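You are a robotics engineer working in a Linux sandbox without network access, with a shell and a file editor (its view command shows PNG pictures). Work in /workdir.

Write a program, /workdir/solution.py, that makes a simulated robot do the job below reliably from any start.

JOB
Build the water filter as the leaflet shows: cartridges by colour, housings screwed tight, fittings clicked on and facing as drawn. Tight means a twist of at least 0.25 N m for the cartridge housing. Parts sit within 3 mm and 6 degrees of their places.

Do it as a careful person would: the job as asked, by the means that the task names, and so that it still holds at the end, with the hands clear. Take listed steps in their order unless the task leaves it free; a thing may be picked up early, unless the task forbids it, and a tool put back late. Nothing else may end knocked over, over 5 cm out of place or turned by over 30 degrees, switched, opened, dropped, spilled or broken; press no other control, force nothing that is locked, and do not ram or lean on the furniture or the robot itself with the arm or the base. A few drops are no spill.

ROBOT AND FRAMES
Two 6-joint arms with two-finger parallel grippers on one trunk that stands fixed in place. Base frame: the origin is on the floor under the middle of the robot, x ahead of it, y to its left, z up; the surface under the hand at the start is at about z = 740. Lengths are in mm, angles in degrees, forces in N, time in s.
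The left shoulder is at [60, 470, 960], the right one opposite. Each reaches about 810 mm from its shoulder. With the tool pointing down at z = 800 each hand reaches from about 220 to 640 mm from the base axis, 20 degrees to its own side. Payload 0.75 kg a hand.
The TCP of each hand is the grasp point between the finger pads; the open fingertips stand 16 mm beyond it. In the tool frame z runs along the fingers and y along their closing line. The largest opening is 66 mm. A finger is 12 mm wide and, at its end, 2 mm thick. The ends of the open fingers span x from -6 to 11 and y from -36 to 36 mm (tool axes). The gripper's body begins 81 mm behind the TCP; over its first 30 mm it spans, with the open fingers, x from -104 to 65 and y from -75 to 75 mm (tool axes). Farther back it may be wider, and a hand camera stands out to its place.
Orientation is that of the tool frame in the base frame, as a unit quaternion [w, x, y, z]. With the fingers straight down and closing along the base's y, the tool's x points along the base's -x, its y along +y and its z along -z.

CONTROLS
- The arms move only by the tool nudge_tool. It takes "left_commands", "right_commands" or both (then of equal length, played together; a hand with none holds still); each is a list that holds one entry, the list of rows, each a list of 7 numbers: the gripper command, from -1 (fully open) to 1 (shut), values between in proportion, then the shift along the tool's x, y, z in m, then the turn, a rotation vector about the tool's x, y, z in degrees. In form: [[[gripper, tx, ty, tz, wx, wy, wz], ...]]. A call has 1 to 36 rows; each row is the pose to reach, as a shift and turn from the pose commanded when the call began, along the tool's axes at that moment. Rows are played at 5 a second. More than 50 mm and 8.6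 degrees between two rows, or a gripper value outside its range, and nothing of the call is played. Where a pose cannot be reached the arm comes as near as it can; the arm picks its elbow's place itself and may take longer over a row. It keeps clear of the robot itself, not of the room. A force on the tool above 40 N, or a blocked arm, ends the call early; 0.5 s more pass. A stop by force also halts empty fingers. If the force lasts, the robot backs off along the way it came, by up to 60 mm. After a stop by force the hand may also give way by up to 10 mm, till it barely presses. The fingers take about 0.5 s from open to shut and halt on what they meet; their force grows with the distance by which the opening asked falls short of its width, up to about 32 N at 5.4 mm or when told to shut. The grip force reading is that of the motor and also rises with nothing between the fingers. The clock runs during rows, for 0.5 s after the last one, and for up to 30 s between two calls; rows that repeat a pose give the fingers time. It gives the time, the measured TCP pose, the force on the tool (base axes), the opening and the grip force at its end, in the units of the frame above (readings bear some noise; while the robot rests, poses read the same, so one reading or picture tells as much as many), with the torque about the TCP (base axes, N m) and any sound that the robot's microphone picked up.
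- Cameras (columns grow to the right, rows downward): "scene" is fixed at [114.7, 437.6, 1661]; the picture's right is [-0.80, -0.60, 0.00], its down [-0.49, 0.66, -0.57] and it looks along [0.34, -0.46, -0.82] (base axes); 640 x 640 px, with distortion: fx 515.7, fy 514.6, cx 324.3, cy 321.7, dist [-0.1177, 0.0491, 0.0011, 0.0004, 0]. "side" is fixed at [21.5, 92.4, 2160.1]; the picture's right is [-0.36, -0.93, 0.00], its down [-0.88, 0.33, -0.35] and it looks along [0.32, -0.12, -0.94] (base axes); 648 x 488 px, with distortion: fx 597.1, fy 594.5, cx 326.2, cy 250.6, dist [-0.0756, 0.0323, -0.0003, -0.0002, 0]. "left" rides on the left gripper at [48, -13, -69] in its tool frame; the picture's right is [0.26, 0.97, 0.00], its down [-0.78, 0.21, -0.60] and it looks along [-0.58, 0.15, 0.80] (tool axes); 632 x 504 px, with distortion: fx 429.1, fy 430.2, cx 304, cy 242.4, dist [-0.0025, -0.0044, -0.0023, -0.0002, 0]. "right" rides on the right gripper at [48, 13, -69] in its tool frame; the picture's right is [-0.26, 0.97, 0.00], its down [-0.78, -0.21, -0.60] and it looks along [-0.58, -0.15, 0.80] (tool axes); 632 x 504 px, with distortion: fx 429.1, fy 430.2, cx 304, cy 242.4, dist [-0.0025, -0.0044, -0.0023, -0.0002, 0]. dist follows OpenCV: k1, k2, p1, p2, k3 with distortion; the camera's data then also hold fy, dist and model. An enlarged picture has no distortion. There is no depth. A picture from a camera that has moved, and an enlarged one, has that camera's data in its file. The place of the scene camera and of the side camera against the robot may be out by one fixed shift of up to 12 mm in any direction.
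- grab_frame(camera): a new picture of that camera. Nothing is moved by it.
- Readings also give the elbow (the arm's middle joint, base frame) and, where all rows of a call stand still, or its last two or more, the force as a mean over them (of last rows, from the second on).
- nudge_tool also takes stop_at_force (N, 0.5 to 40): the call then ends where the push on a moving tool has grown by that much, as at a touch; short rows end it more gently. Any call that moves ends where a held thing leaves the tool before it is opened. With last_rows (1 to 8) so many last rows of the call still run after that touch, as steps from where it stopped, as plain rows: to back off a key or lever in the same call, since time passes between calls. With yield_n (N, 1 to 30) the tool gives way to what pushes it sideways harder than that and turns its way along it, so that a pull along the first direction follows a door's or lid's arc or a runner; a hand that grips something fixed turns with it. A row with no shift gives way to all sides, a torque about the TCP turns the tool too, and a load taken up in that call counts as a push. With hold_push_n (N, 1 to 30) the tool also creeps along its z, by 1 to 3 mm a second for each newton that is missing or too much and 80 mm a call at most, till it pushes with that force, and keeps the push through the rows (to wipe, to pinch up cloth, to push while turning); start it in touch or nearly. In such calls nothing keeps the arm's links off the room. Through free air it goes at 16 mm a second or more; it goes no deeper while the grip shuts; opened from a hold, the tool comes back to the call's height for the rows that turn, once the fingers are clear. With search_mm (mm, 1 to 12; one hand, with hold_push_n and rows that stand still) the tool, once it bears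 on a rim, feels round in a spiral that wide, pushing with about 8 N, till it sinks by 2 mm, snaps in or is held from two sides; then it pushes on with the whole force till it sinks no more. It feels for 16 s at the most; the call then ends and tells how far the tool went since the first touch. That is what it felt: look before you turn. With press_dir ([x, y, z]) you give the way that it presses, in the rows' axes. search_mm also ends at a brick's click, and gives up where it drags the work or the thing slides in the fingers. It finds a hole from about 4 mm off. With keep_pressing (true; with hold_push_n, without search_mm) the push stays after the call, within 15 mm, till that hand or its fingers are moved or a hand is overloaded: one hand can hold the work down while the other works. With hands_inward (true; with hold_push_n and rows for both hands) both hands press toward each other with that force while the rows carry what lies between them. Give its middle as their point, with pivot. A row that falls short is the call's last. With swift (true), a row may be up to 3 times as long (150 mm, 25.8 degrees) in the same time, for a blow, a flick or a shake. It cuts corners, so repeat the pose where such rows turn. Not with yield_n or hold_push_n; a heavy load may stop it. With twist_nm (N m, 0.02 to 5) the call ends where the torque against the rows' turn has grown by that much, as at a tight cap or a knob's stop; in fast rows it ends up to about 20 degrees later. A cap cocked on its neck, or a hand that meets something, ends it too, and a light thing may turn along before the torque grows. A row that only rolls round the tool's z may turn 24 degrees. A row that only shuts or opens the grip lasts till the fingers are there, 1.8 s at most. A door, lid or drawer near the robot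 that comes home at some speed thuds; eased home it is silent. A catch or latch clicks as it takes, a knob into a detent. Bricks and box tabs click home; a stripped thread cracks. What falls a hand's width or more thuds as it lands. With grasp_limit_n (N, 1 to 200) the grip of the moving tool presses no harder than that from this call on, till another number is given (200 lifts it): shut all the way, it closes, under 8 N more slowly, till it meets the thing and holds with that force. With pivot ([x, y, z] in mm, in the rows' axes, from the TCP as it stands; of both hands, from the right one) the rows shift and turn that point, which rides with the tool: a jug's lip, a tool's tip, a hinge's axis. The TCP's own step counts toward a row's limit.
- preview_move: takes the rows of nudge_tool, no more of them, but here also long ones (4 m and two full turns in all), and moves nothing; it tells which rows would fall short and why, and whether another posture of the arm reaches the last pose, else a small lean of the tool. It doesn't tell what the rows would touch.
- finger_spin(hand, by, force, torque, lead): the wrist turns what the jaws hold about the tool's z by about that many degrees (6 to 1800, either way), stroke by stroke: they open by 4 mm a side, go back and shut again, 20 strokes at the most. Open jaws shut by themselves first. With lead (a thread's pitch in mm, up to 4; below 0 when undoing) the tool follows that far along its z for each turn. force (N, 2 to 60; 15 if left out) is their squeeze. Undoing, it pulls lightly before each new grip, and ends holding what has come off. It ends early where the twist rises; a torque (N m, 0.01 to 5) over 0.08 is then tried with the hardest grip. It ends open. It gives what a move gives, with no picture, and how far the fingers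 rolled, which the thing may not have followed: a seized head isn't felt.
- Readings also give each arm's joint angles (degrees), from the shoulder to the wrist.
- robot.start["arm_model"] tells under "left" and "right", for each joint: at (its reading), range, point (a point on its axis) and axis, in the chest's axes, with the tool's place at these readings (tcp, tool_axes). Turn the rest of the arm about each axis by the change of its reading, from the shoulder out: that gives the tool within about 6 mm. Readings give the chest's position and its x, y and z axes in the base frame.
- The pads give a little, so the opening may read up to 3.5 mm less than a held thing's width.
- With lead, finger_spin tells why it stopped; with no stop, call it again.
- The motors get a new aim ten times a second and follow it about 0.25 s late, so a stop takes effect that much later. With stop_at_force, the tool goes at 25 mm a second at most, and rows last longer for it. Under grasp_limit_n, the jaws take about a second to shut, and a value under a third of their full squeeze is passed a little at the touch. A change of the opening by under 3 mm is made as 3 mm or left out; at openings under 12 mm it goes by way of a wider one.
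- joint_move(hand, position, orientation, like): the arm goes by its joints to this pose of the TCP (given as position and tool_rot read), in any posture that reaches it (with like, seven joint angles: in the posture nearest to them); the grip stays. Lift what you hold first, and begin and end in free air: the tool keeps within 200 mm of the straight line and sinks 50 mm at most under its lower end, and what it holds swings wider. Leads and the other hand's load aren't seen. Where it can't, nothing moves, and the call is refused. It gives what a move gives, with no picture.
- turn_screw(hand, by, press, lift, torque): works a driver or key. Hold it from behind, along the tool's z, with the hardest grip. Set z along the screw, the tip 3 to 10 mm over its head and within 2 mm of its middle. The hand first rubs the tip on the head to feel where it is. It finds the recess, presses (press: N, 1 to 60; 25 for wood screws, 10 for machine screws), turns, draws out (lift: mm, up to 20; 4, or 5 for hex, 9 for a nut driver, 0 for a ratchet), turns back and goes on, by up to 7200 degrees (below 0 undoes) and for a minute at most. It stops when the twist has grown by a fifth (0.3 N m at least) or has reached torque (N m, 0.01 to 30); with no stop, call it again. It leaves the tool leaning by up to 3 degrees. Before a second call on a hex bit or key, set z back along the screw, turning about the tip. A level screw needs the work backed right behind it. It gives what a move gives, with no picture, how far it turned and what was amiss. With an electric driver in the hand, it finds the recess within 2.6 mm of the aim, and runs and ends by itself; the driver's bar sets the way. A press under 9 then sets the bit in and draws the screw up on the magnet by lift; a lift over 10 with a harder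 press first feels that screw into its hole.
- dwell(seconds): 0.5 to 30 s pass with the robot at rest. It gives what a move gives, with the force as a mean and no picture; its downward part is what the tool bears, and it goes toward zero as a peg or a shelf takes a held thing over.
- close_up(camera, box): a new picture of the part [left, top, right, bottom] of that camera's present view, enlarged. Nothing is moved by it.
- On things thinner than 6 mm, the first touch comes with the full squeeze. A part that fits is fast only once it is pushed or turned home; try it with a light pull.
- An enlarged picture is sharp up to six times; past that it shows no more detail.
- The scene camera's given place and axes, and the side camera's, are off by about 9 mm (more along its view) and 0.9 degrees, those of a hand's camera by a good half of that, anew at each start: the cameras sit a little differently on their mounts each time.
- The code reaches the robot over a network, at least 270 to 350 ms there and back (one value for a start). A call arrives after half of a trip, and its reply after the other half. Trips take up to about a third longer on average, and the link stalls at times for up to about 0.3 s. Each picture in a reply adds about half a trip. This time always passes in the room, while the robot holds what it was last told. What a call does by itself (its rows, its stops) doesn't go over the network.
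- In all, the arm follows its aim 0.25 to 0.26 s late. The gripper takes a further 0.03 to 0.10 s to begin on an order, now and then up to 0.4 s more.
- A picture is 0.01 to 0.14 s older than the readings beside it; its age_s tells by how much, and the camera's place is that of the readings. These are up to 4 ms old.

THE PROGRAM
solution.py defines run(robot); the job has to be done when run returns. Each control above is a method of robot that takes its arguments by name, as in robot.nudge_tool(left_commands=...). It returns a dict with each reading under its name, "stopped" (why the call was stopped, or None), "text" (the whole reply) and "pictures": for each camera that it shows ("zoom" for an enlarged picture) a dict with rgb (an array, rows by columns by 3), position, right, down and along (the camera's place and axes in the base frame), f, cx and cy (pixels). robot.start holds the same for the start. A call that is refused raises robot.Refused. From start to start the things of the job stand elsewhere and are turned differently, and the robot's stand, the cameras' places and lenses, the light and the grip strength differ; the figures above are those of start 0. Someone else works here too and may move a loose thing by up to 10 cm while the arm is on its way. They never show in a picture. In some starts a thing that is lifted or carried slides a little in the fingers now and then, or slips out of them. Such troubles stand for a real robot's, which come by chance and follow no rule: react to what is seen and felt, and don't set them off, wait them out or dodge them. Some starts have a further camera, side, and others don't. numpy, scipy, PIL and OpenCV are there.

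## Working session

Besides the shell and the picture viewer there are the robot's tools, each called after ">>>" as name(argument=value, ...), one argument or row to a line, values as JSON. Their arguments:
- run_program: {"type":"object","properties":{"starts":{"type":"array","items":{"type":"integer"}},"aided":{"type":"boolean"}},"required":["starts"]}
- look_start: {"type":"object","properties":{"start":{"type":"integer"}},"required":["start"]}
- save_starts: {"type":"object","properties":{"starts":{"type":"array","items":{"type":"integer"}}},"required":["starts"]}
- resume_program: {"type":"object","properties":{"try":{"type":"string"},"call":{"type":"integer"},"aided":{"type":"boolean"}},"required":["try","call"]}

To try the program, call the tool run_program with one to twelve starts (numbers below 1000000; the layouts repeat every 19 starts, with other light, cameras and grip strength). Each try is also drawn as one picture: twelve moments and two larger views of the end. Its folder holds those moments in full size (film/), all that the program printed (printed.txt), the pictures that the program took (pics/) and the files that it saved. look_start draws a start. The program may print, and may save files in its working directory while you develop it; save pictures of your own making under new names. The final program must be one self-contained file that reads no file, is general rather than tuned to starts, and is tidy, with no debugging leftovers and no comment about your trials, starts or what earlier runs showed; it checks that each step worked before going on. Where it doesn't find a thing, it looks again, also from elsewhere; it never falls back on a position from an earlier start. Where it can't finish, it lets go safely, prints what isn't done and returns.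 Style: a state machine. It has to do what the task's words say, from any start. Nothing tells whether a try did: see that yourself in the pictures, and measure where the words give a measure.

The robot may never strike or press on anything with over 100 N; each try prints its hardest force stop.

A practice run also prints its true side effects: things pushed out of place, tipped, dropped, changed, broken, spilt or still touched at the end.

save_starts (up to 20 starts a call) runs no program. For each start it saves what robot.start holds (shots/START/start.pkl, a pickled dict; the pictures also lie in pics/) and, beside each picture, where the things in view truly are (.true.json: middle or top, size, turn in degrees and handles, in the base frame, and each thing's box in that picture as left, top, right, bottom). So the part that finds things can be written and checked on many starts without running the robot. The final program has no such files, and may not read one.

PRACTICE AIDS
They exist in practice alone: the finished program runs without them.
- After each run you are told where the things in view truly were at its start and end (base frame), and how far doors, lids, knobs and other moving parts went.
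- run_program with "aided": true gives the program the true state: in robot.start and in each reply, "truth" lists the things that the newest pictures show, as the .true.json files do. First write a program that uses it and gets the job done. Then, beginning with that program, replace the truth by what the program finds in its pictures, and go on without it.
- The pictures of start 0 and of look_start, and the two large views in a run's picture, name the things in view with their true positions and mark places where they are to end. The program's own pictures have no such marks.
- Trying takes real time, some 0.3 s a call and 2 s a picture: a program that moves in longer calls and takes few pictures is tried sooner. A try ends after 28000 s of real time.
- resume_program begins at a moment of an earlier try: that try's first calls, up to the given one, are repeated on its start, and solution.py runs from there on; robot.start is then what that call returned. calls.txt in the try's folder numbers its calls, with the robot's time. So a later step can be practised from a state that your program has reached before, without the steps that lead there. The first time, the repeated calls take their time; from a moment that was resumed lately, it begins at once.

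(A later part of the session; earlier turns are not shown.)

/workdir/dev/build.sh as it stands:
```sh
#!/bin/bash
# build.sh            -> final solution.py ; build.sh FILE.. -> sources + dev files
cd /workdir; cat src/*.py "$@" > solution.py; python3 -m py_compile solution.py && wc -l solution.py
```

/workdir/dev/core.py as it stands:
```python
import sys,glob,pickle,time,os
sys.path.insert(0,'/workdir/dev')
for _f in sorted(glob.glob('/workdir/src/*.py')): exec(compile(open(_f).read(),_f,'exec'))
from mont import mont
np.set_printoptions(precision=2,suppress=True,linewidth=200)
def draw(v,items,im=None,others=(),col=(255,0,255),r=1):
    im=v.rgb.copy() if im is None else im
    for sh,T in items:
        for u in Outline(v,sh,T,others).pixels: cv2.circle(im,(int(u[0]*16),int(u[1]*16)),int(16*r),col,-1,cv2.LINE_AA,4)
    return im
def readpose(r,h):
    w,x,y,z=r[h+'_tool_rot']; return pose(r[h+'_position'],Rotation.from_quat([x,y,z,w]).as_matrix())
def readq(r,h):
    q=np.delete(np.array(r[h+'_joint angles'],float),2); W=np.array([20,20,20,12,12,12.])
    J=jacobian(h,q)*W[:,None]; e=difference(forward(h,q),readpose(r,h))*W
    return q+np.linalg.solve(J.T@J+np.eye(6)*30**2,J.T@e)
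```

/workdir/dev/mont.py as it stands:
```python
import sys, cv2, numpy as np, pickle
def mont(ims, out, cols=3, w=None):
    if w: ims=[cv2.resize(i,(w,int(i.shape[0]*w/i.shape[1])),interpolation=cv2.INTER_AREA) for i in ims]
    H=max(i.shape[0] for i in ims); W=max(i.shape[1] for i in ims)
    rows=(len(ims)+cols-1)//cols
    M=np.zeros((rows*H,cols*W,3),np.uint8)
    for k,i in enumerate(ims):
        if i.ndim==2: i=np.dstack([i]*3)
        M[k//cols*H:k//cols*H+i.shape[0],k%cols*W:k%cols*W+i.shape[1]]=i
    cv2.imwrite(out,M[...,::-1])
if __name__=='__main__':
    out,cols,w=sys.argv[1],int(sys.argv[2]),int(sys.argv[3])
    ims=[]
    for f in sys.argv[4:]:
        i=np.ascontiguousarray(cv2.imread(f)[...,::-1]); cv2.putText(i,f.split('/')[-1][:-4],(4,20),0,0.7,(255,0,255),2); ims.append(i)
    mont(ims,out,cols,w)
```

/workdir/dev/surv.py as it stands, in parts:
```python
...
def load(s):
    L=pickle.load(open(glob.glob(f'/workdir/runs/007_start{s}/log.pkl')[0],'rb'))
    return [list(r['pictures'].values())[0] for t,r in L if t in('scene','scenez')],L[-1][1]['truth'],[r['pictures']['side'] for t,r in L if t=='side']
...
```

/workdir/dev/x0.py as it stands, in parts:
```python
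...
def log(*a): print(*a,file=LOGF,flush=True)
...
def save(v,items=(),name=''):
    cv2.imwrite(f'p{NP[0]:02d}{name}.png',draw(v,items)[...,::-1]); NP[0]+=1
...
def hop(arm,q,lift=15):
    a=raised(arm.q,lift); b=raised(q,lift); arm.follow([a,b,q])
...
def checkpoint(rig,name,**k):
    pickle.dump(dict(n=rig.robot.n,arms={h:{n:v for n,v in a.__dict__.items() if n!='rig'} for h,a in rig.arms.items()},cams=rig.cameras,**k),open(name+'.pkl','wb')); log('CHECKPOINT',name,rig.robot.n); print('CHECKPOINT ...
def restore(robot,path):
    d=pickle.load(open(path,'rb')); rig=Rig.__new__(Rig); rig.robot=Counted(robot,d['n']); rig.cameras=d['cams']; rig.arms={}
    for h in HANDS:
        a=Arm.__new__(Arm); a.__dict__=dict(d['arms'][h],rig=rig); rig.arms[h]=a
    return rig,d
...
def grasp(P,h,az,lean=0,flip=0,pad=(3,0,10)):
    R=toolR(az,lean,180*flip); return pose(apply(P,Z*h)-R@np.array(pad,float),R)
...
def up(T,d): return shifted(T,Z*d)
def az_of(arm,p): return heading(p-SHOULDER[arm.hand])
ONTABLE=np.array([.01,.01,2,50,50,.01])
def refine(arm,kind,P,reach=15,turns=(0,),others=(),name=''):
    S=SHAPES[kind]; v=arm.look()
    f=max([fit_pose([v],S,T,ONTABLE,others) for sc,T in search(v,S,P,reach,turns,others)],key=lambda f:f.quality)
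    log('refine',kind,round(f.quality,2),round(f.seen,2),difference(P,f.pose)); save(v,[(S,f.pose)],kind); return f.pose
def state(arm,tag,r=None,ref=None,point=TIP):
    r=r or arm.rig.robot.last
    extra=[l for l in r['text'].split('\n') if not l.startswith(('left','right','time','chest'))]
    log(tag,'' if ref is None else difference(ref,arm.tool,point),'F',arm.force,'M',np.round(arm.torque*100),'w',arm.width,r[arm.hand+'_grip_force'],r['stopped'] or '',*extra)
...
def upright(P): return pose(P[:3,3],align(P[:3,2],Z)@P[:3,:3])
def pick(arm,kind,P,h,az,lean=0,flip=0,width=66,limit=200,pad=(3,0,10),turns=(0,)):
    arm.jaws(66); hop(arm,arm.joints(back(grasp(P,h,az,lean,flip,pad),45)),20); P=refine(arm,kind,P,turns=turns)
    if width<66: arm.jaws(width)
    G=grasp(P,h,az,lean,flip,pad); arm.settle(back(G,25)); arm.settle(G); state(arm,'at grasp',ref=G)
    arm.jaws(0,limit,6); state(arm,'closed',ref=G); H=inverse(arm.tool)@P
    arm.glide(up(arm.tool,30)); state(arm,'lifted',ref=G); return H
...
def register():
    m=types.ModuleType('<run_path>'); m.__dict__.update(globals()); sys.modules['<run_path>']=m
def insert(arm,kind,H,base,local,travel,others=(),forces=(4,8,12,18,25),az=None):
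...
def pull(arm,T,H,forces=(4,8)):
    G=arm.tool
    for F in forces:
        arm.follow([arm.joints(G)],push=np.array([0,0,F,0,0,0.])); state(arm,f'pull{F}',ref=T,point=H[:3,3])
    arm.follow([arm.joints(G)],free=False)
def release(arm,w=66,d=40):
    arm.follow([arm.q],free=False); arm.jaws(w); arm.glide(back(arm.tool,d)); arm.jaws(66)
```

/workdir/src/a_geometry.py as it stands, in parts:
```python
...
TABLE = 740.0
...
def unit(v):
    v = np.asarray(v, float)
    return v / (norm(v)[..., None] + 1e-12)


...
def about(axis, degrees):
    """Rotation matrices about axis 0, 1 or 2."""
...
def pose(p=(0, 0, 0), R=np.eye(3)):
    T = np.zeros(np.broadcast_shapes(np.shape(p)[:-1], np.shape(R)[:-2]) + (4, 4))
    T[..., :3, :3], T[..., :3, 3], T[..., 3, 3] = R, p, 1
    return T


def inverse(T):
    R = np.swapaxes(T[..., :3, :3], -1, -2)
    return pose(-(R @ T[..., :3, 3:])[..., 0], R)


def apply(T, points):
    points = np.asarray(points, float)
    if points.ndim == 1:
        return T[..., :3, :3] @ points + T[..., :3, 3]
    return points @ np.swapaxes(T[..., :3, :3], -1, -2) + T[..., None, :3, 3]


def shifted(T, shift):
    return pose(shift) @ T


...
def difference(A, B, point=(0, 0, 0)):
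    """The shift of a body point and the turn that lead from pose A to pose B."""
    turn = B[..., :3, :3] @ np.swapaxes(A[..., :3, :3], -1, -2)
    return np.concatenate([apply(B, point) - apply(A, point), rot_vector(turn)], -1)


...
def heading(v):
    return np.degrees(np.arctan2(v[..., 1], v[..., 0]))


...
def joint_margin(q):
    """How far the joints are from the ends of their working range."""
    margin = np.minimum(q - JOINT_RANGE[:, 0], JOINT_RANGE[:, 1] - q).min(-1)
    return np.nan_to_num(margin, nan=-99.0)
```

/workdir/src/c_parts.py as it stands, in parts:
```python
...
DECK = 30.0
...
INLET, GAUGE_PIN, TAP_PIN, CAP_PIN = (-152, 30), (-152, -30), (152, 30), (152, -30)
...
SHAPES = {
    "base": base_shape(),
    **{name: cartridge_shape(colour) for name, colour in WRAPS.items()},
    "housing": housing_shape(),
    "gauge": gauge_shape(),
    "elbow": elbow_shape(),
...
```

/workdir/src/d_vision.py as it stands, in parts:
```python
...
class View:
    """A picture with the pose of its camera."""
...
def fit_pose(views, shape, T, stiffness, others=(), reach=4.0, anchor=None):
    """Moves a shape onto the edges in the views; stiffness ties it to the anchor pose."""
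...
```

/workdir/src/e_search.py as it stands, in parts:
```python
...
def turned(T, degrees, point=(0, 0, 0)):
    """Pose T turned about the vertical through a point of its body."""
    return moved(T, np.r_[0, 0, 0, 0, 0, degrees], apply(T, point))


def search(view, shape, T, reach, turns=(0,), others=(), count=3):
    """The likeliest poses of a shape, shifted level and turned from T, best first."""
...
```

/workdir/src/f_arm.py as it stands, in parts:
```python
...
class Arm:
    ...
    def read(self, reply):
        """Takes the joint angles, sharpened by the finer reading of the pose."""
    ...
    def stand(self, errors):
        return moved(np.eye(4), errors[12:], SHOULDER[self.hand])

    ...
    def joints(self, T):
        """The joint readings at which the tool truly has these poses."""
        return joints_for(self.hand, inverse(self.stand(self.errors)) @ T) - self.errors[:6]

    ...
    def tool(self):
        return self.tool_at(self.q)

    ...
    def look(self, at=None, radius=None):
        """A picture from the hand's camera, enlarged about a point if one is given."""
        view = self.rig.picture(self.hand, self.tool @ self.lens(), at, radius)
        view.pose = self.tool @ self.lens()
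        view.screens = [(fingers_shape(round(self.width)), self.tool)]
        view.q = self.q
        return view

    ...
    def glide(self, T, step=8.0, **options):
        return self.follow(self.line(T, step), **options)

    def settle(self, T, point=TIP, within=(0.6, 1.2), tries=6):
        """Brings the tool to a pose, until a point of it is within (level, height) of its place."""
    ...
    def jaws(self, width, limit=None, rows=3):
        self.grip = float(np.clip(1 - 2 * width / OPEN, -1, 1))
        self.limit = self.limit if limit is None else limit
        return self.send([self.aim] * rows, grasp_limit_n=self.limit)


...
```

```bash
cd /workdir && sed 's/; the commanded pose is now the measured one//g' runs/014_start1/log.txt | cut -c1-190 | awk '/CHECKPOINT seal /{s=1} /CHECKPOINT sealed/{s=0} /refine plug/{print; s=1} /CHECKPOINT plug/{s=0} !s'; ls runs/014_start1/p*.png | xargs -n1 basename | tr '\n' ' '; python3 dev/mont.py v/a.png 4 480 runs/014_start1/p0[01].png runs/014_start1/p00seal.png runs/014_start1/p1[1-9]*.png
```

```text
refine seal 0.97 1.0 [ 5.4 -3.9 -0.2  0.   0.1  0. ]
at grasp [-0.2  0.2 -0.7 -0.1 -0.2 -0.1] F [ 8.1 -1.9 -3. ] M [ 5. 17. -4.] w 63.0 0.1 
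closed [ 0.   1.7  0.1  0.1 -0.3 -0.2] F [ 5.5 -1.7  0.3] M [ 3. 10.  0.] w 37.0 1.4 
lifted [-1.4  2.7 26.1  0.4  0.2 -0. ] F [-0.3 -0.3 -4.1] M [ -2. -15.  -1.] w 37.0 2.2 
limit 4  F [1.3 0.8 0.6] M [ 8. 16.  1.] w 11.0 0.1 stopped in row 3 (left hand): the held thing left the tool stopped in row 3 (left hand): the held thing left the tool
limit 8  F [ 2.2 -0.3  0.1] M [ 2. 17.  5.] w 0.0 6.6 
limit 16  F [ 2.  -0.2  0. ] M [ 5. 14.  0.] w 0.0 6.4 
limit 200  F [ 0.2  0.9 -0.8] M [ 0. 11.  3.] w 0.0 6.4 
limit 4  F [ 0.7 -0.6  0.5] M [ 2. 11. -5.] w 0.0 6.5 
CHECKPOINT sealed 89
refine sediment 0.96 0.89 [ 3.6 -2.9  0.2  0.  -0.   0. ]
at grasp [-0.5 -0.3  0.5  0.1  0.  -0.1] F [ 1.4 -1.2  1.3] M [11. 14.  2.] w 49.9 0.1  stops so far: 5, the hardest at 55 N
closed [-0.2  0.1  0.1  0.2 -0.1 -0. ] F [ 0.7 -0.1  7.4] M [13. 19.  3.] w 34.7 32.3  stops so far: 5, the hardest at 55 N
lifted [-0.7  2.3 25.8  0.5  0.3  0.2] F [-0.3  0.6 -5.1] M [-13.  -9.   1.] w 34.7 31.8  stops so far: 5, the hardest at 55 N
inhand sediment 0.94 0.84 [-0.1  0.  -0.4  0.2  0.2  0. ] base 0.95 0.27 [-0.9  0.1  1.2  0.1  0.1 -0. ]
inhand sediment 0.96 0.84 [ 0.1 -0.2 -0.  -0.1 -0.   0. ] base 0.94 0.25 [-0.2  0.3 -0.8  0.   0.   0. ]
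hover [ 0.1 -0.1 19.7  0.2  0.   0. ] F [ 4.7 -3.4 -3.7] M [2. 4. 0.] w 34.7 31.7  stops so far: 5, the hardest at 55 N
z14 [ 0.9 -1.1 19.4 -0.1 -0.3 -0.1] F [ 11.2 -13.    0.5] M [13. 12.  0.] w 34.7 32.4  stops so far: 5, the hardest at 55 N
z10 [ 1.2 -0.9 11.9 -0.5  0.  -0.4] F [-0.4 -1.5  2.4] M [ 7. 11.  0.] w 34.7 32.1  stops so far: 5, the hardest at 55 N
z6 [ 1.1 -1.   3.9 -0.6 -0.1 -0.4] F [ 4.1 -5.7  1.4] M [ 2. 14.  1.] w 34.7 31.9  stops so far: 5, the hardest at 55 N
z2 [ 1.  -1.   3.6 -0.5 -0.1 -0.5] F [-2.3  3.6  0.7] M [-13.  -3.  -3.] w 34.7 32.2  stops so far: 5, the hardest at 55 N
z0 [ 1.2 -1.   3.4 -0.4 -0.2 -0.5] F [ 1.4 -1.9  2.5] M [ 8. 14. -2.] w 34.7 31.7  stops so far: 5, the hardest at 55 N
push4 [-0.5  0.7  0.1  0.  -0.  -0.5] F [-3.3  4.4  3.8] M [-28. -16.  -1.] w 34.7 32.0  stops so far: 5, the hardest at 55 N
push8 [-0.7  0.7  0.1  0.1  0.  -0.2] F [ 1.2 -2.1 10.6] M [ 3. 12.  0.] w 34.7 31.7  stops so far: 5, the hardest at 55 N
push12 [-0.5  0.9  0.1  0.2  0.1 -0.2] F [-1.6  2.4 11.2] M [-23. -35.  -2.] w 34.7 31.8  stops so far: 5, the hardest at 55 N
push18 [-0.2  1.3 -0.4  0.1 -0.1 -0.2] F [ 13.8 -15.5  22.9] M [ 4. -3. -6.] w 34.7 32.0  stops so far: 5, the hardest at 55 N
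push25 [-3.1  4.9 -1.4  1.2  0.8 -0.4] F [-3.7  5.2 20.6] M [-31. -30.  -6.] w 34.6 32.5  stops so far: 5, the hardest at 55 N
inhand sediment 0.93 0.88 [ 4.3 -5.5  2.2 -4.1 -3.2 -0. ] base 0.87 0.19 [ 1.  -0.7 -0.3 -0.  -0.  -0.2]
part in base [ 0.1 -0.1  1.1]
pull4 [-3.4  3.9 -1.5  1.1  0.8 -0.6] F [-9.3 10.9 -0.9] M [-11.  -8.  -2.] w 34.6 31.8  stops so far: 5, the hardest at 55 N
pull8 [-0.3  0.8  2.5  0.5  0.2 -0.6] F [-2.2  2.6 -2.3] M [15.  9.  0.] w 34.6 32.4  stops so far: 5, the hardest at 55 N
CHECKPOINT cart 128
refine plug 0.12 1.0 [-11.9 -10.9   0.   -0.   -0.    0. ]
CHECKPOINT plug 179
refine strainer 0.93 1.0 [ 5.  -2.6  0.   0.   0.  -0. ]
at grasp [ 0.2  0.3 -0.4  0.3  0.1  0.2] F [-3.8  3.4  3.7] M [12.  9. -1.] w 36.0 0.0  stops so far: 6, the hardest at 55 N
closed [ 0.7 -0.8 -0.4  0.   0.1  0. ] F [-3.   2.3  3. ] M [13. 10. -4.] w 17.4 32.0  stops so far: 6, the hardest at 55 N
lifted [ 0.4  0.4 27.4  0.4  0.4  0.2] F [-0.3  1.5 -4.9] M [-12. -12.   2.] w 17.4 31.8  stops so far: 6, the hardest at 55 N
inhand strainer 0.8 0.74 [ 0.3 -0.4  0.1  0.2  0.6 -0. ] base 0.96 0.12 [ 0.1 -0.8 -0.8  0.2 -0.2  0.1]
inhand strainer 0.91 0.7 [ 1.4 -1.  -0.6 -1.5 -2.1  0. ] base 1.0 0.1 [-0.1 -0.1  0.2 -0.1  0.  -0.2]
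hover [ 0.1  0.4 15.9  0.2  0.1  0. ] F [-8.1  8.4 -0.1] M [-10. -15.   1.] w 17.4 32.3  stops so far: 6, the hardest at 55 N
z11 [ 1.3 -0.7 13.5 -0.2 -0.3  0.1] F [ 1.6 -1.6  2.5] M [14. 11.  0.] w 17.4 31.8  stops so far: 6, the hardest at 55 N
z7 [ 1.1 -1.1 10.2 -0.3 -0.2  0.1] F [ 0.  -1.4  3.5] M [18. 13.  1.] w 17.4 31.9  stops so far: 6, the hardest at 55 N
z3 [ 0.3 -0.3  3.2  0.   0.1  0.1] F [-3.4  2.4  1.8] M [ 8. 14. -4.] w 17.4 32.1  stops so far: 6, the hardest at 55 N
z0 [ 0.7 -0.6  1.2  0.  -0.   0. ] F [-3.1  2.7  3.7] M [16. 13.  2.] w 17.4 32.1  stops so far: 6, the hardest at 55 N
push4 [ 0.1 -0.2  1.3 -0.1 -0.1  0.1] F [ 10.5 -11.2  -2.3] M [5. 2. 0.] w 17.4 31.6  stops so far: 6, the hardest at 55 N
push8 [ 0.  -0.2  1.4  0.   0.2 -0.1] F [-3.4  1.5  7.2] M [-14. -32.   4.] w 17.4 31.9  stops so far: 6, the hardest at 55 N
push12 [0.4 0.  1.3 0.1 0.2 0.2] F [ 7.4 -6.2 14.9] M [1. 7. 4.] w 17.4 32.1  stops so far: 6, the hardest at 55 N
push18 [-0.5  0.5  2.9  0.3  0.1 -0.1] F [ 14.1 -14.4   3.5] M [-7. -1.  1.] w 17.4 31.4  stops so far: 6, the hardest at 55 N
push25 [-0.6  0.8  1.2 -0.1  0.4  0.3] F [  9.8 -10.3  25.5] M [-26. -26.   5.] w 17.4 32.2  stops so far: 6, the hardest at 55 N
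inhand strainer 0.74 0.7 [-0.4  0.5  0.5  0.2 -0.4 -0. ] base 1.0 0.06 [-0.5  0.4 -0.4 -0.   0.1  0. ]
part in base [-0.9 -0.4  2.2]
pull4 [ 0.2 -0.3  3.6  0.1  0.4  0.1] F [-9.7  8.2  0.5] M [-16. -12.   4.] w 17.3 31.9  stops so far: 6, the hardest at 55 N
pull8 [ 1.1 -1.1  4.6 -0.3  0.3  0.5] F [ 2.8 -2.5 -5.8] M [23. 36. -3.] w 17.3 32.2  stops so far: 6, the hardest at 55 N
CHECKPOINT strainer 211
p00seal.png p01.png p02.png p03.png p04.png p05.png p06.png p07seal.png p08seal.png p09seal.png p10.png p11sediment.png p12sediment.png p13sediment.png p14sediment.png p15plug.png p16plug.png p17plug.png p18plug.png p19strainer.png p20strainer.png p21strainer.png p22strainer.png 
```

View /workdir/v/a.png

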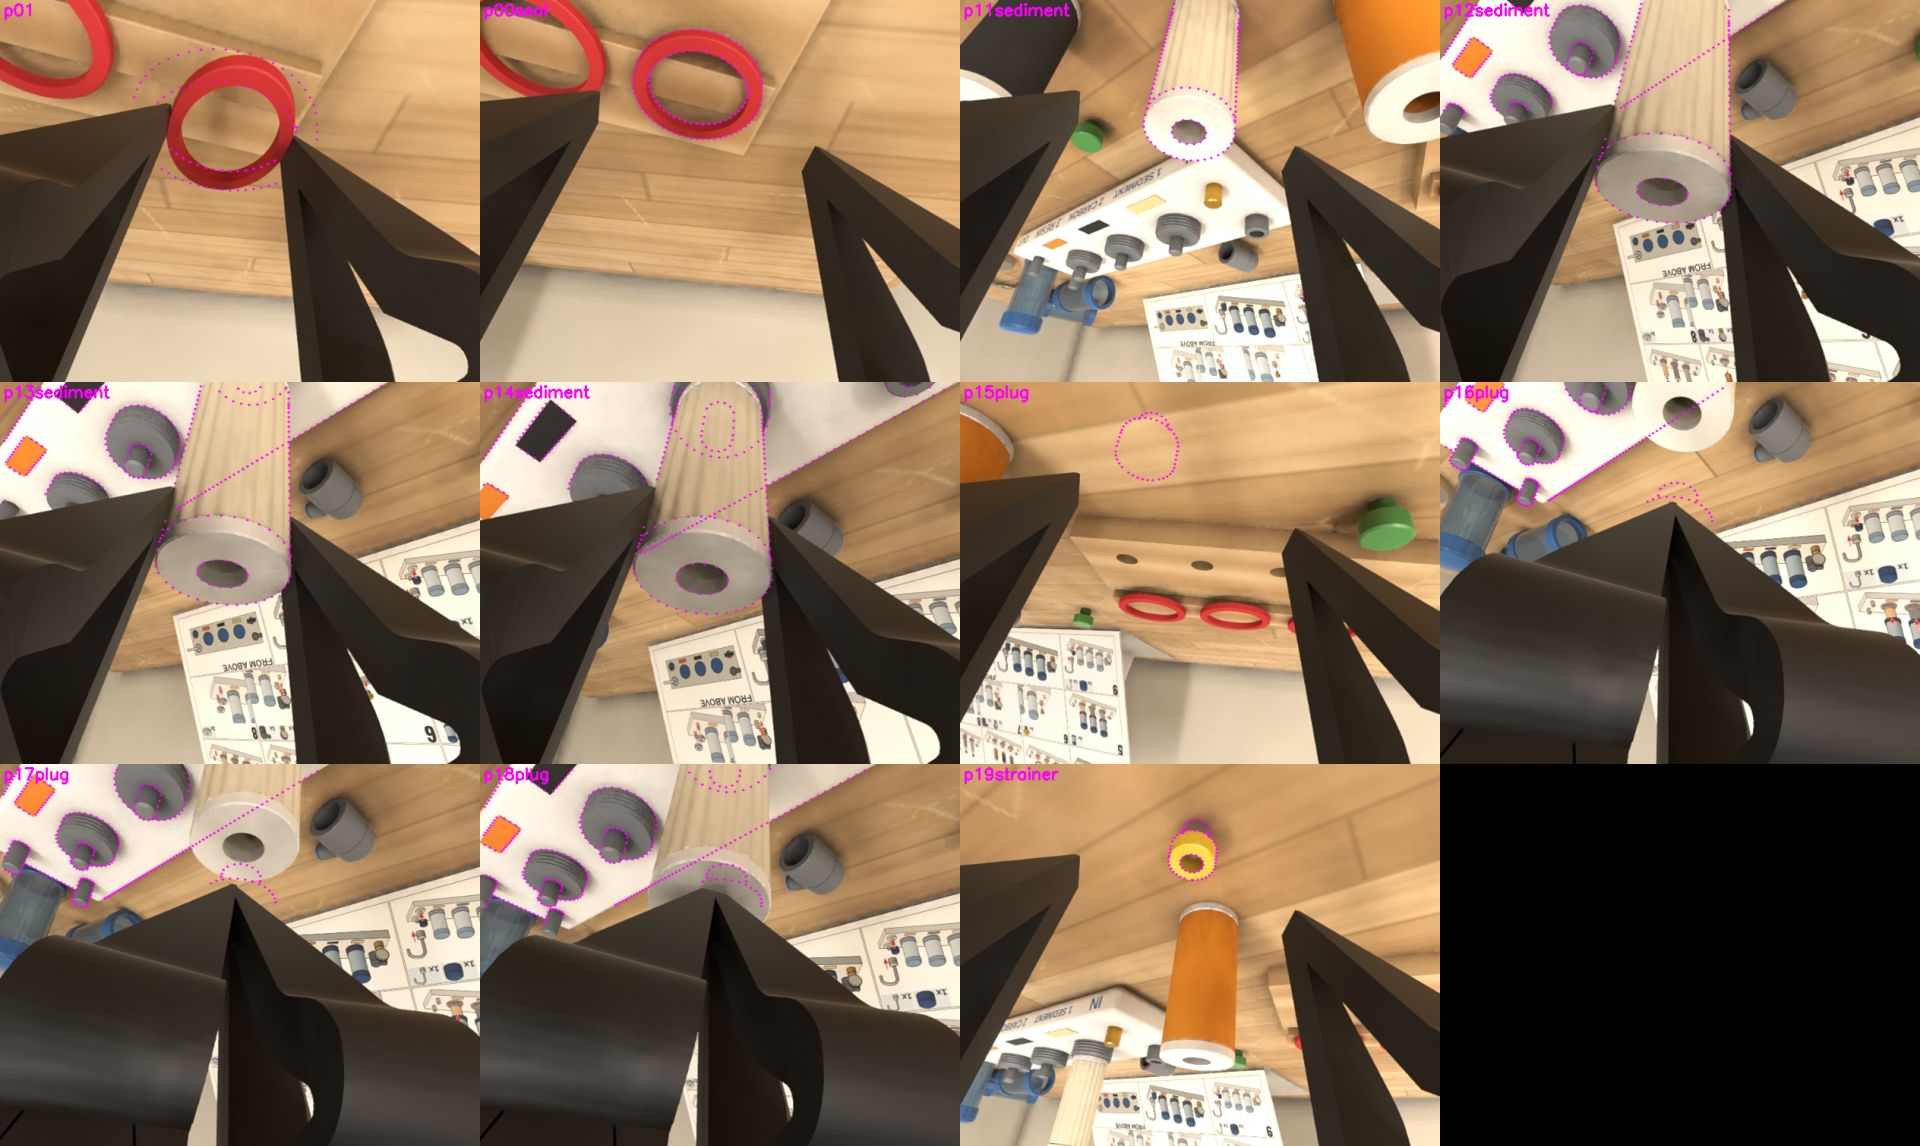

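```bash
cd /workdir
grep -n "gauge\|elbow\|faucet\|'cap'\|stand" dev/e4.py | head -5 | cut -c1-400; sed -n 1,50p dev/fitparts.py | grep -n "init\|pose(" | cut -c1-260 | head -20
```

```text
10:    T={'right':dict(gauge=[298,-105,750],cap=[358,-185,750],elbow=[597,-40,755],faucet=[520,-548,750],stand=[458,-434,750],collar=[290,-268,745],hl=[603,-371,768],hs=[502,-347,796]),
11:       'left':dict(plug=[395,271,750],strainer=[307,203,751],resin=[367,174,782],sed=[334,100,782],seal=[547,267,766],elbow=[597,-40,755],gauge=[298,-105,750])}
25:                keep((h,name),zoom_at(robot,h,r,P,dict(faucet=75,hl=70,hs=65,resin=50,sed=50,seal=45,stand=40).get(name,25))); az.append(a)
4:def lying(p,head,xdir): a=about(2,head)[:,0]; x=unit(xdir-a*(a@xdir)); return pose(p,np.c_[x,np.cross(a,x),a])
6:'plug':(dict(rs=6,hs=10,r=11.5,h=20,c=1),lambda g:S().lathe([(0,0),(g.rs-.6,0),(g.rs,.6),(g.rs,g.hs),(g.r,g.hs),(g.r,g.h-g.c),(g.r-g.c,g.h),(0,g.h)],'green'),pose([395,271,740])),
7:'strainer':(dict(rs=5.8,hs=13,r=10,h=22,c=.6,ri=5),lambda g:S().lathe([(0,0),(g.rs-.6,0),(g.rs,.6),(g.rs,g.hs),(g.r,g.hs),(g.r,g.h-g.c),(g.r-g.c,g.h),(g.ri,g.h),(g.ri,g.h-5)],'yellow',creases=(7,)),pose([307,203,740])),
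8:'cap':(dict(r=14,h1=20,rt=11,h=23),lambda g:S().lathe([(0,0),(g.r,0),(g.r,g.h1),(g.rt,g.h),(0,g.h)],'blue',creases=(3,)),pose([358,-187,740])),
9:'collar':(dict(r=18,h=9,c=.6,ri=7.2),lambda g:S().lathe([(0,0),(g.r,0),(g.r,g.h-g.c),(g.r-g.c,g.h),(g.ri,g.h),(g.ri,g.h-5)],'chrome',creases=(4,)),pose([290,-268,740])),
10:'resin':(dict(r=18,rb=17.5,h=85,e=4,ri=6.6),lambda g:S().lathe([(0,0),(g.r,0),(g.r,g.e),(0,g.e)],'white').lathe([(g.rb,g.e),(g.rb,g.h-g.e)],'orange').lathe([(0,g.h-g.e),(g.r,g.h-g.e),(g.r,g.h-.6),(g.r-.6,g.h),(g.ri,g.h),(g.ri,g.h-4)],'white',creases=(4,)),p
11:'seal':(dict(r=28,ri=22,h=5),lambda g:S().lathe([(g.ri,1),(g.ri,0),(g.r,0),(g.r,g.h),(g.ri,g.h),(g.ri,0),(g.r,0)],'red',bore=g.ri),pose([547,267,764])),
13:'stand':(dict(r=35,h=8,rp=6.5,hp=22),lambda g:S().lathe([(0,0),(g.r,0),(g.r,g.h),(g.rp,g.h),(g.rp,g.hp),(0,g.hp)],'grey',creases=(2,)),pose([458,-434,740])),
14:'gauge':(dict(r=12.5,ri=7.2,h1=19.5,rc=11,rd=6,h2=27.5,zc=46.3,R=20.5,y0=-8,y1=8,c=1.5),lambda g:S().lathe([(g.ri,3),(g.ri,0),(g.r-.5,0),(g.r,.5),(g.r,g.h1),(g.rc,g.h1),(g.rd,g.h2)],'brass',creases=(1,)).lathe([(0,g.y0),(g.R,g.y0),(g.R,g.y1-g.c),(g.R-g.c,g.
15:'elbow':(dict(r=15,ri=10.7,h1=39,rt=10.5,h=44,zn=32,rn=8,ln=28,rb=7,lb=30.5),lambda g:S().lathe([(g.ri,3),(g.ri,0),(g.r-.5,0),(g.r,.5),(g.r,g.h1),(g.rt,g.h),(0,g.h)],'grey',creases=(1,)).lathe([(g.rn,13),(g.rn,g.ln),(0,g.ln)],'grey',pose([0,0,g.zn],about(1,
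17:  lambda g:S().lathe([(g.ri,3),(g.ri,0),(g.r-.5,0),(g.r,.5),(g.r,g.h1),(g.rt,g.h2)],'chrome',creases=(1,)).tube([(0,0,g.h2),(0,0,g.z1)]+[(getattr(g,f'x{i}'),0,getattr(g,f'z{i}')) for i in range(2,11)]+[(g.x10,0,g.z11)],g.rt,'chrome').lathe([(g.rt,-1),(g.rt,
26:    for reach in (6,4): T=fit_pose(V,sh,T,[.01]*6,reach=reach).pose
```

```bash
cd /workdir && grep -o "lying(\[[^)]*)[^)]*)" dev/fitparts.py; cat > dev/t.py <<'E'
from core import *
CAL,P=pickle.load(open('dev/parts.pkl','rb'))
src=open('dev/fitparts.py').read()
def lying(p,head,xdir): a=about(2,head)[:,0]; x=unit(xdir-a*(a@xdir)); return pose(p,np.c_[x,np.cross(a,x),a])
import re
ims=[]
for n,k in (('gauge','gauge'),('elbow','elbow'),('faucet','faucet'),('hl','housing')):
    V=[]
    for o in P:
        if o['n']==n: v=View(o['p']); v.pose=o['T']; V.append(v)
    S=SHAPES[k]; c=dict(gauge=[298,-105,752],elbow=[597,-40,755],faucet=[520,-548,750],hl=[603,-371,768])[n]
    best=[]
    for side in (1,-1):
        tilt=dict(gauge=6,faucet=6).get(k,0); z=dict(gauge=14,faucet=17,elbow=15.5,housing=27.7)[k]
        R=about(1,90+tilt)@about(2,90*side-(15.7*side*-1 if k=='elbow' else 0) if k!='gauge' else 90*side+90*0)
        if k=='gauge': R=about(1,90+tilt)@about(2,90*side)
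        for R in ([R] if k!='elbow' else [about(1,90)@about(2,side*a) for a in (74.3,105.7)]):
            T=pose([0,0,740+z],R); T=shifted(T,np.r_[np.array(c[:2])-apply(T,S.centre)[:2],0])
            for sc,Tc in search(V[0],S,T,30,np.arange(0,360,8),count=2):
                f=fit_pose(V,S,Tc,np.ones(6)*.05,reach=4); f=fit_pose(V,S,f.pose,np.ones(6)*.01,reach=3); best.append(f)
    f=max(best,key=lambda f:f.quality); T=f.pose; hd=heading(T[:3,2]); R=about(2,-hd)@T[:3,:3]
    print(k,round(f.quality,2),T[:3,3],round(hd,1),Rotation.from_matrix(R).as_euler('YZX',degrees=True),'low',apply(T,S.cloud)[:,2].min().round(1)); print(R)
    ims+=[draw(v,[(S,T)]) for v in V[:3]]
mont(ims,'v/a.png',6,320)
E
python3 dev/t.py
```

```text
lying([604,-315,768],-92,Z))
lying([262,-122,752.5],28,np.cross(Z,about(2,28)[:,0])
lying([580,-40,755],4,np.array([0,1,.25]))
lying([439.5,-538,755],-29,np.array([.48,.87,-.05]))
gauge 0.77 [ 264.14 -121.03  754.91] 28.8 [ -83.84   89.83 -180.  ] low 739.9
[[ 0.    0.11  0.99]
 [ 1.   -0.   -0.  ]
 [ 0.    0.99 -0.11]]
elbow 0.76 [571.53 -41.45 755.81] 12.9 [-90.14  74.24 180.  ] low 740.3
[[-0.   -0.    1.  ]
 [ 0.96 -0.27  0.  ]
 [ 0.27  0.96  0.  ]]
faucet 0.72 [ 440.   -538.18  758.7 ] -28.2 [95.94 89.94  0.  ] low 740.0
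[[-0.    0.1   0.99]
 [ 1.    0.   -0.  ]
 [-0.    0.99 -0.1 ]]
housing 0.67 [ 603.6  -315.06  768.55] -91.9 [90.12 89.99 -0.  ] low 740.9
[[-0.  0.  1.]
 [ 1.  0. -0.]
 [-0.  1. -0.]]
```

View /workdir/v/a.png

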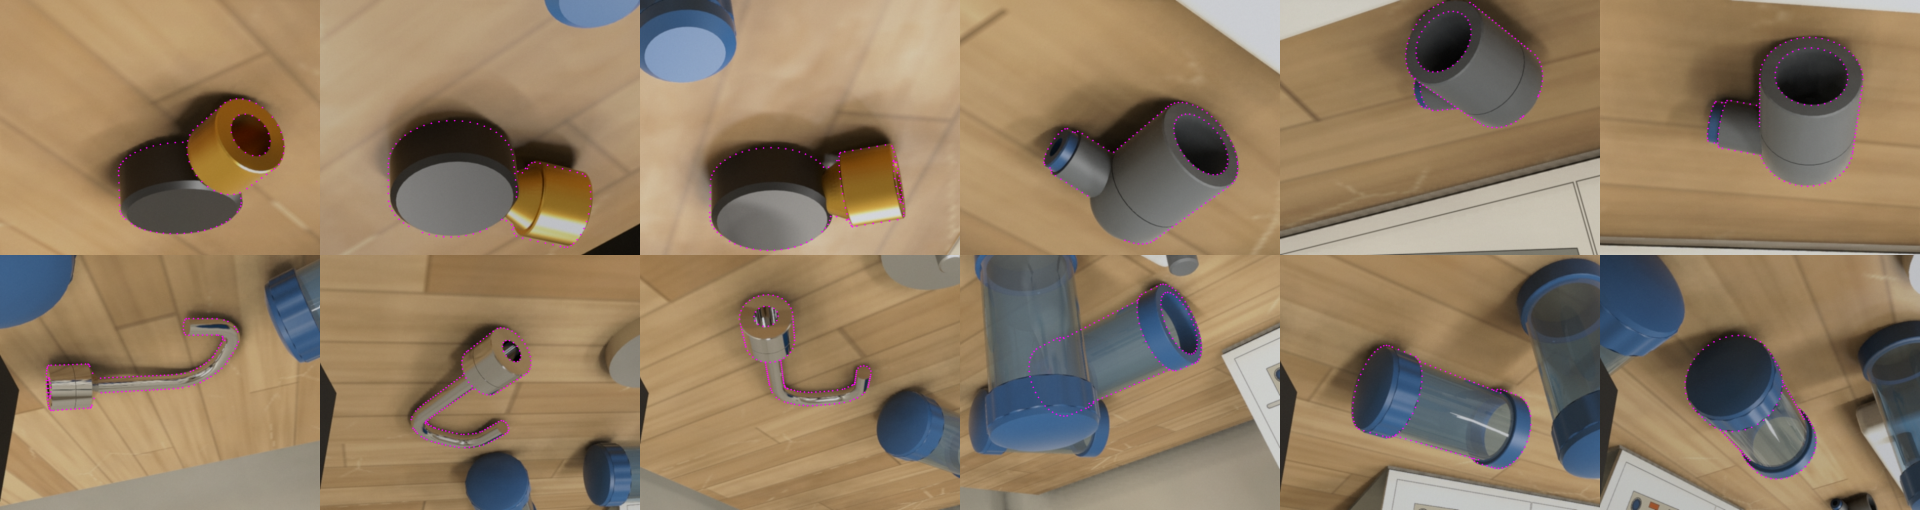

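```bash
cd /workdir
python3 - <<'E'
s=open('/workdir/dev/x0.py').read()
s=s.replace("arm.jaws(0,limit,6); state(arm,'closed',ref=G)","arm.jaws(shut,limit,6); state(arm,'closed',ref=G)").replace("pad=(3,0,10),turns=(0,)):","pad=(3,0,10),turns=(0,),shut=0):")
s=s.replace("if not l.startswith(('left','right','time','chest'))]","if not l.startswith(('left','right','time','chest','stop'))]")
s=s.replace("save(v,[(S,f.pose)],kind); return f.pose","save(v,[(S,f.pose)],kind); assert f.quality>.5; return f.pose")
open('/workdir/dev/x0.py','w').write(s)
E
cat > dev/x1.py <<'E'
def run(robot):
    register(); rig,d=restore(robot,'/workdir/runs/012_start1/cal.pkl'); base=d['base']; arm=rig.arms['right']; PARK=np.array([20,-25,105,0,90,10.])
    P=pose([290,-268,TABLE]); H=pick(arm,'collar',P,3.5,az_of(arm,P[:3,3]),0,width=50,pad=(3,0,14.5))
    T,H,base=insert(arm,'collar',H,base,np.array([*CAP_PIN,DECK]),23.8,forces=(4,10)); release(arm,50)
    P=pose([358,-187,TABLE]); H=pick(arm,'cap',P,12,az_of(arm,P[:3,3]),0,width=45)
    T,H,base=insert(arm,'cap',H,base,np.array([*CAP_PIN,DECK+9]),14.8,forces=(4,8,12,16,20,25,30)); pull(arm,T,H,(3,6))
    for a in (5,10,20,0): arm.glide(turned(T,a,H[:3,3]),free=False); state(arm,f'twist {a}',ref=T,point=H[:3,3])
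    release(arm,45); checkpoint(rig,'cap',base=base)
    P=base@pose([0,0,DECK]); G=grasp(P,6,heading(base[:3,1]),0); G=G if joint_margin(arm.joints(G))>0 else grasp(P,6,heading(base[:3,1]),0,1)
    hop(arm,arm.joints(up(G,50)),10); arm.settle(G); arm.jaws(0,200,5); state(arm,'boss',ref=G); Hb=inverse(arm.tool)@base; G=arm.tool
    for z in (4,8,14): arm.glide(up(G,z)); state(arm,f'lift {z}',ref=G)
    save(arm.look(),[(SHAPES['base'],arm.tool@Hb)]); arm.glide(G,free=False); state(arm,'down',ref=G)
    for x in (10,30,60): arm.glide(shifted(G,[-x,0,0])); state(arm,f'drag {x}',ref=G)
    base=arm.tool@Hb; release(arm,66,80); v=arm.look(); f=fit_pose([v],SHAPES['base'],base,ONTABLE,reach=8); log(f.quality,difference(base,f.pose)); base=f.pose
    hop(arm,PARK,10); checkpoint(rig,'dragged',base=base); arm=rig.arms['left']
    P=pose([562,333,764]); H=pick(arm,'seal',P,3,-13,12,width=63,pad=(3,0,14.5),shut=53); save(arm.look(),[(SHAPES['seal'],arm.tool@H)])
    checkpoint(rig,'seal',base=base,H=H)
    T,H,base=insert(arm,'seal',H,base,np.array([-84,0,DECK]),14.6,forces=()); release(arm,63); save(arm.look(),[(SHAPES['seal'],base@pose([-84,0,DECK]))])
    checkpoint(rig,'sealed',base=base)
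E
dev/build.sh dev/x0.py dev/x1.py
```

```text
989 solution.py
```

>>> resume_program(
  try="012_start1",
  call=35,
)

```text
start 1: the program crashed; ended at 174 s after 40 calls; force stops 0; side effects: none; picture: runs/015_start1/film.png
truly, at the start (base frame, mm): water filter base middle [475.0, -112.0, 770.0], turned -86.0 degrees; housing seal middle [562.0, 333.0, 766.0], turned -103.0 degrees; sediment cartridge middle [334.0, 100.0, 782.0], turned 41.0 degrees; cartridge plug middle [616.0, 71.0, 750.0], turned 173.0 degrees; housing seal middle [547.0, 267.0, 766.0], turned -103.0 degrees; carbon cartridge middle [278.0, 32.0, 782.0], turned -9.0 degrees; cartridge plug middle [395.0, 271.0, 750.0], turned 67.0 degrees; housing seal middle [531.0, 201.0, 766.0], turned -103.0 degrees; resin cartridge middle [367.0, 174.0, 782.0], turned -112.0 degrees; cartridge plug middle [351.0, -23.0, 750.0], turned -143.0 degrees; inlet strainer middle [307.0, 203.0, 751.0], turned -156.0 degrees; chrome collar middle [320.0, -436.0, 744.0], turned 66.0 degrees; chrome collar middle [290.0, -268.0, 744.0], turned -60.0 degrees; cartridge housing middle [603.0, -371.0, 768.0], turned -92.0 degrees; cartridge housing middle [655.0, -497.0, 768.0], turned -160.0 degrees; cartridge housing middle [502.0, -347.0, 796.0], turned -96.0 degrees
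truly, at the end (base frame, mm): water filter base middle [475.0, -112.0, 770.0], turned -86.0 degrees; housing seal middle [562.0, 333.0, 766.0], turned -103.0 degrees; sediment cartridge middle [334.0, 100.0, 782.0], turned 41.0 degrees; cartridge plug middle [616.0, 71.0, 750.0], turned 173.0 degrees; housing seal middle [547.0, 267.0, 766.0], turned -103.0 degrees; carbon cartridge middle [278.0, 32.0, 782.0], turned -9.0 degrees; cartridge plug middle [395.0, 271.0, 750.0], turned 67.0 degrees; housing seal middle [531.0, 201.0, 766.0], turned -103.0 degrees; resin cartridge middle [367.0, 174.0, 782.0], turned -112.0 degrees; cartridge plug middle [351.0, -23.0, 750.0], turned -143.0 degrees; inlet strainer middle [307.0, 203.0, 751.0], turned -156.0 degrees; chrome collar middle [320.0, -436.0, 744.0], turned 66.0 degrees; chrome collar middle [456.0, -266.0, 774.0], turned -76.0 degrees; cartridge housing middle [603.0, -371.0, 768.0], turned -92.0 degrees; cartridge housing middle [655.0, -497.0, 768.0], turned -160.0 degrees; cartridge housing middle [502.0, -347.0, 796.0], turned -96.0 degrees
Traceback (most recent call last):
  File "solution.py", line 975, in run
    P=pose([358,-187,TABLE]); H=pick(arm,'cap',P,12,az_of(arm,P[:3,3]),0,width=45)
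                                ~~~~^^^^^^^^^^^^^^^^^^^^^^^^^^^^^^^^^^^^^^^^^^^^^^
  File "solution.py", line 939, in pick
    arm.jaws(66); hop(arm,arm.joints(back(grasp(P,h,az,lean,flip,pad),45)),20); P=refine(arm,kind,P,turns=turns)
                                                                                  ~~~~~~^^^^^^^^^^^^^^^^^^^^^^^^
  File "solution.py", line 927, in refine
    log('refine',kind,round(f.quality,2),round(f.seen,2),difference(P,f.pose)); save(v,[(S,f.pose)],kind); assert f.quality>.5; return f.pose
                                                                                                                  ^^^^^^^^^^^^
AssertionError
```

```bash
cd /workdir && cut -c1-150 runs/015_start1/log.txt; python3 dev/mont.py v/a.png 5 380 runs/015_start1/p0*.png
```

```text
refine collar 0.83 1.0 [ 0.8 -1.5 -0.6  0.   0.  -0. ]
at grasp [-0.5  0.1  0.3  0.   0.   0.2] F [0.  1.4 2.6] M [-12.  11.   6.] w 49.9 0.1 
closed [-1.5 -0.4 -0.7 -0.1  0.2  0.2] F [-1.5 -1.3  3. ] M [ 16. -13.  -3.] w 34.1 32.4 
lifted [-3.1 -2.7 27.2 -0.7  0.5  0. ] F [-0.9  0.3 -5.1] M [  9. -13.  -4.] w 34.1 31.8 
inhand collar 0.77 0.89 [-1.1  0.3 -0.4 -1.6  2.3  0. ] base 0.93 0.18 [-0.7 -0.6 -0.3 -0.   0.2 -0. ]
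inhand collar 0.76 0.9 [-0.1  0.1 -0.  -0.2 -0.2  0. ] base 0.9 0.17 [-0.4 -0.   0.   0.1 -0.1  0.2]
hover [-1.3 -0.  25.7 -0.2  0.3 -0.4] F [-1.8 -1.8  1.2] M [  9. -14.  -1.] w 33.9 32.0 
z22 [ 0.9  0.4 23.1  0.1 -0.1 -0.3] F [-0.3  0.   6.4] M [-15.  23.   1.] w 33.9 32.0 
z18 [ 1.4  0.5 22.3  0.2 -0.3  0.2] F [-3.5 -1.7 10.2] M [-14.  35.   0.] w 33.9 31.2 
z14 [ 0.8  0.3 14.4  0.2 -0.3  0.2] F [1.4 0.  2. ] M [-7. 17.  1.] w 33.9 32.0 
z10 [ 0.9  0.2 11.7  0.2 -0.3  0.3] F [1.  1.3 3.4] M [-8. 15.  2.] w 33.9 31.8 
z6 [ 0.7  0.6  7.   0.2 -0.3  0.3] F [-1.3 -0.8  3.9] M [-5. 17.  2.] w 33.9 31.3 
z2 [ 0.8  0.4  2.8  0.1 -0.2  0.3] F [-0.9 -0.3  3.5] M [-8. 16.  1.] w 33.9 31.6 
z0 [ 0.7  0.7  1.   0.2 -0.3  0.3] F [-0.7  1.6  2.3] M [-9. 15.  0.] w 33.9 32.1 
push4 [ 0.1 -0.  -0.2  0.2 -0.1  0.1] F [-1.3  0.3  4.9] M [  2. -19.   0.] w 33.9 31.8 
push10 [ 0.1 -0.  -0.4  0.1 -0.1  0.2] F [ 0.1  0.  11. ] M [  0. -19.   2.] w 33.9 32.0 
inhand collar 0.74 0.88 [ 0.  -0.3 -0.4  0.6  0.1  0. ] base 0.85 0.17 [-0.4  0.   0.7  0.1 -0.  -0.1]
part in base [ 0.4  0.9 -1.2]
refine cap 0.08 0.96 [-6.7 -9.5 -0.   0.  -0.   0. ]
```

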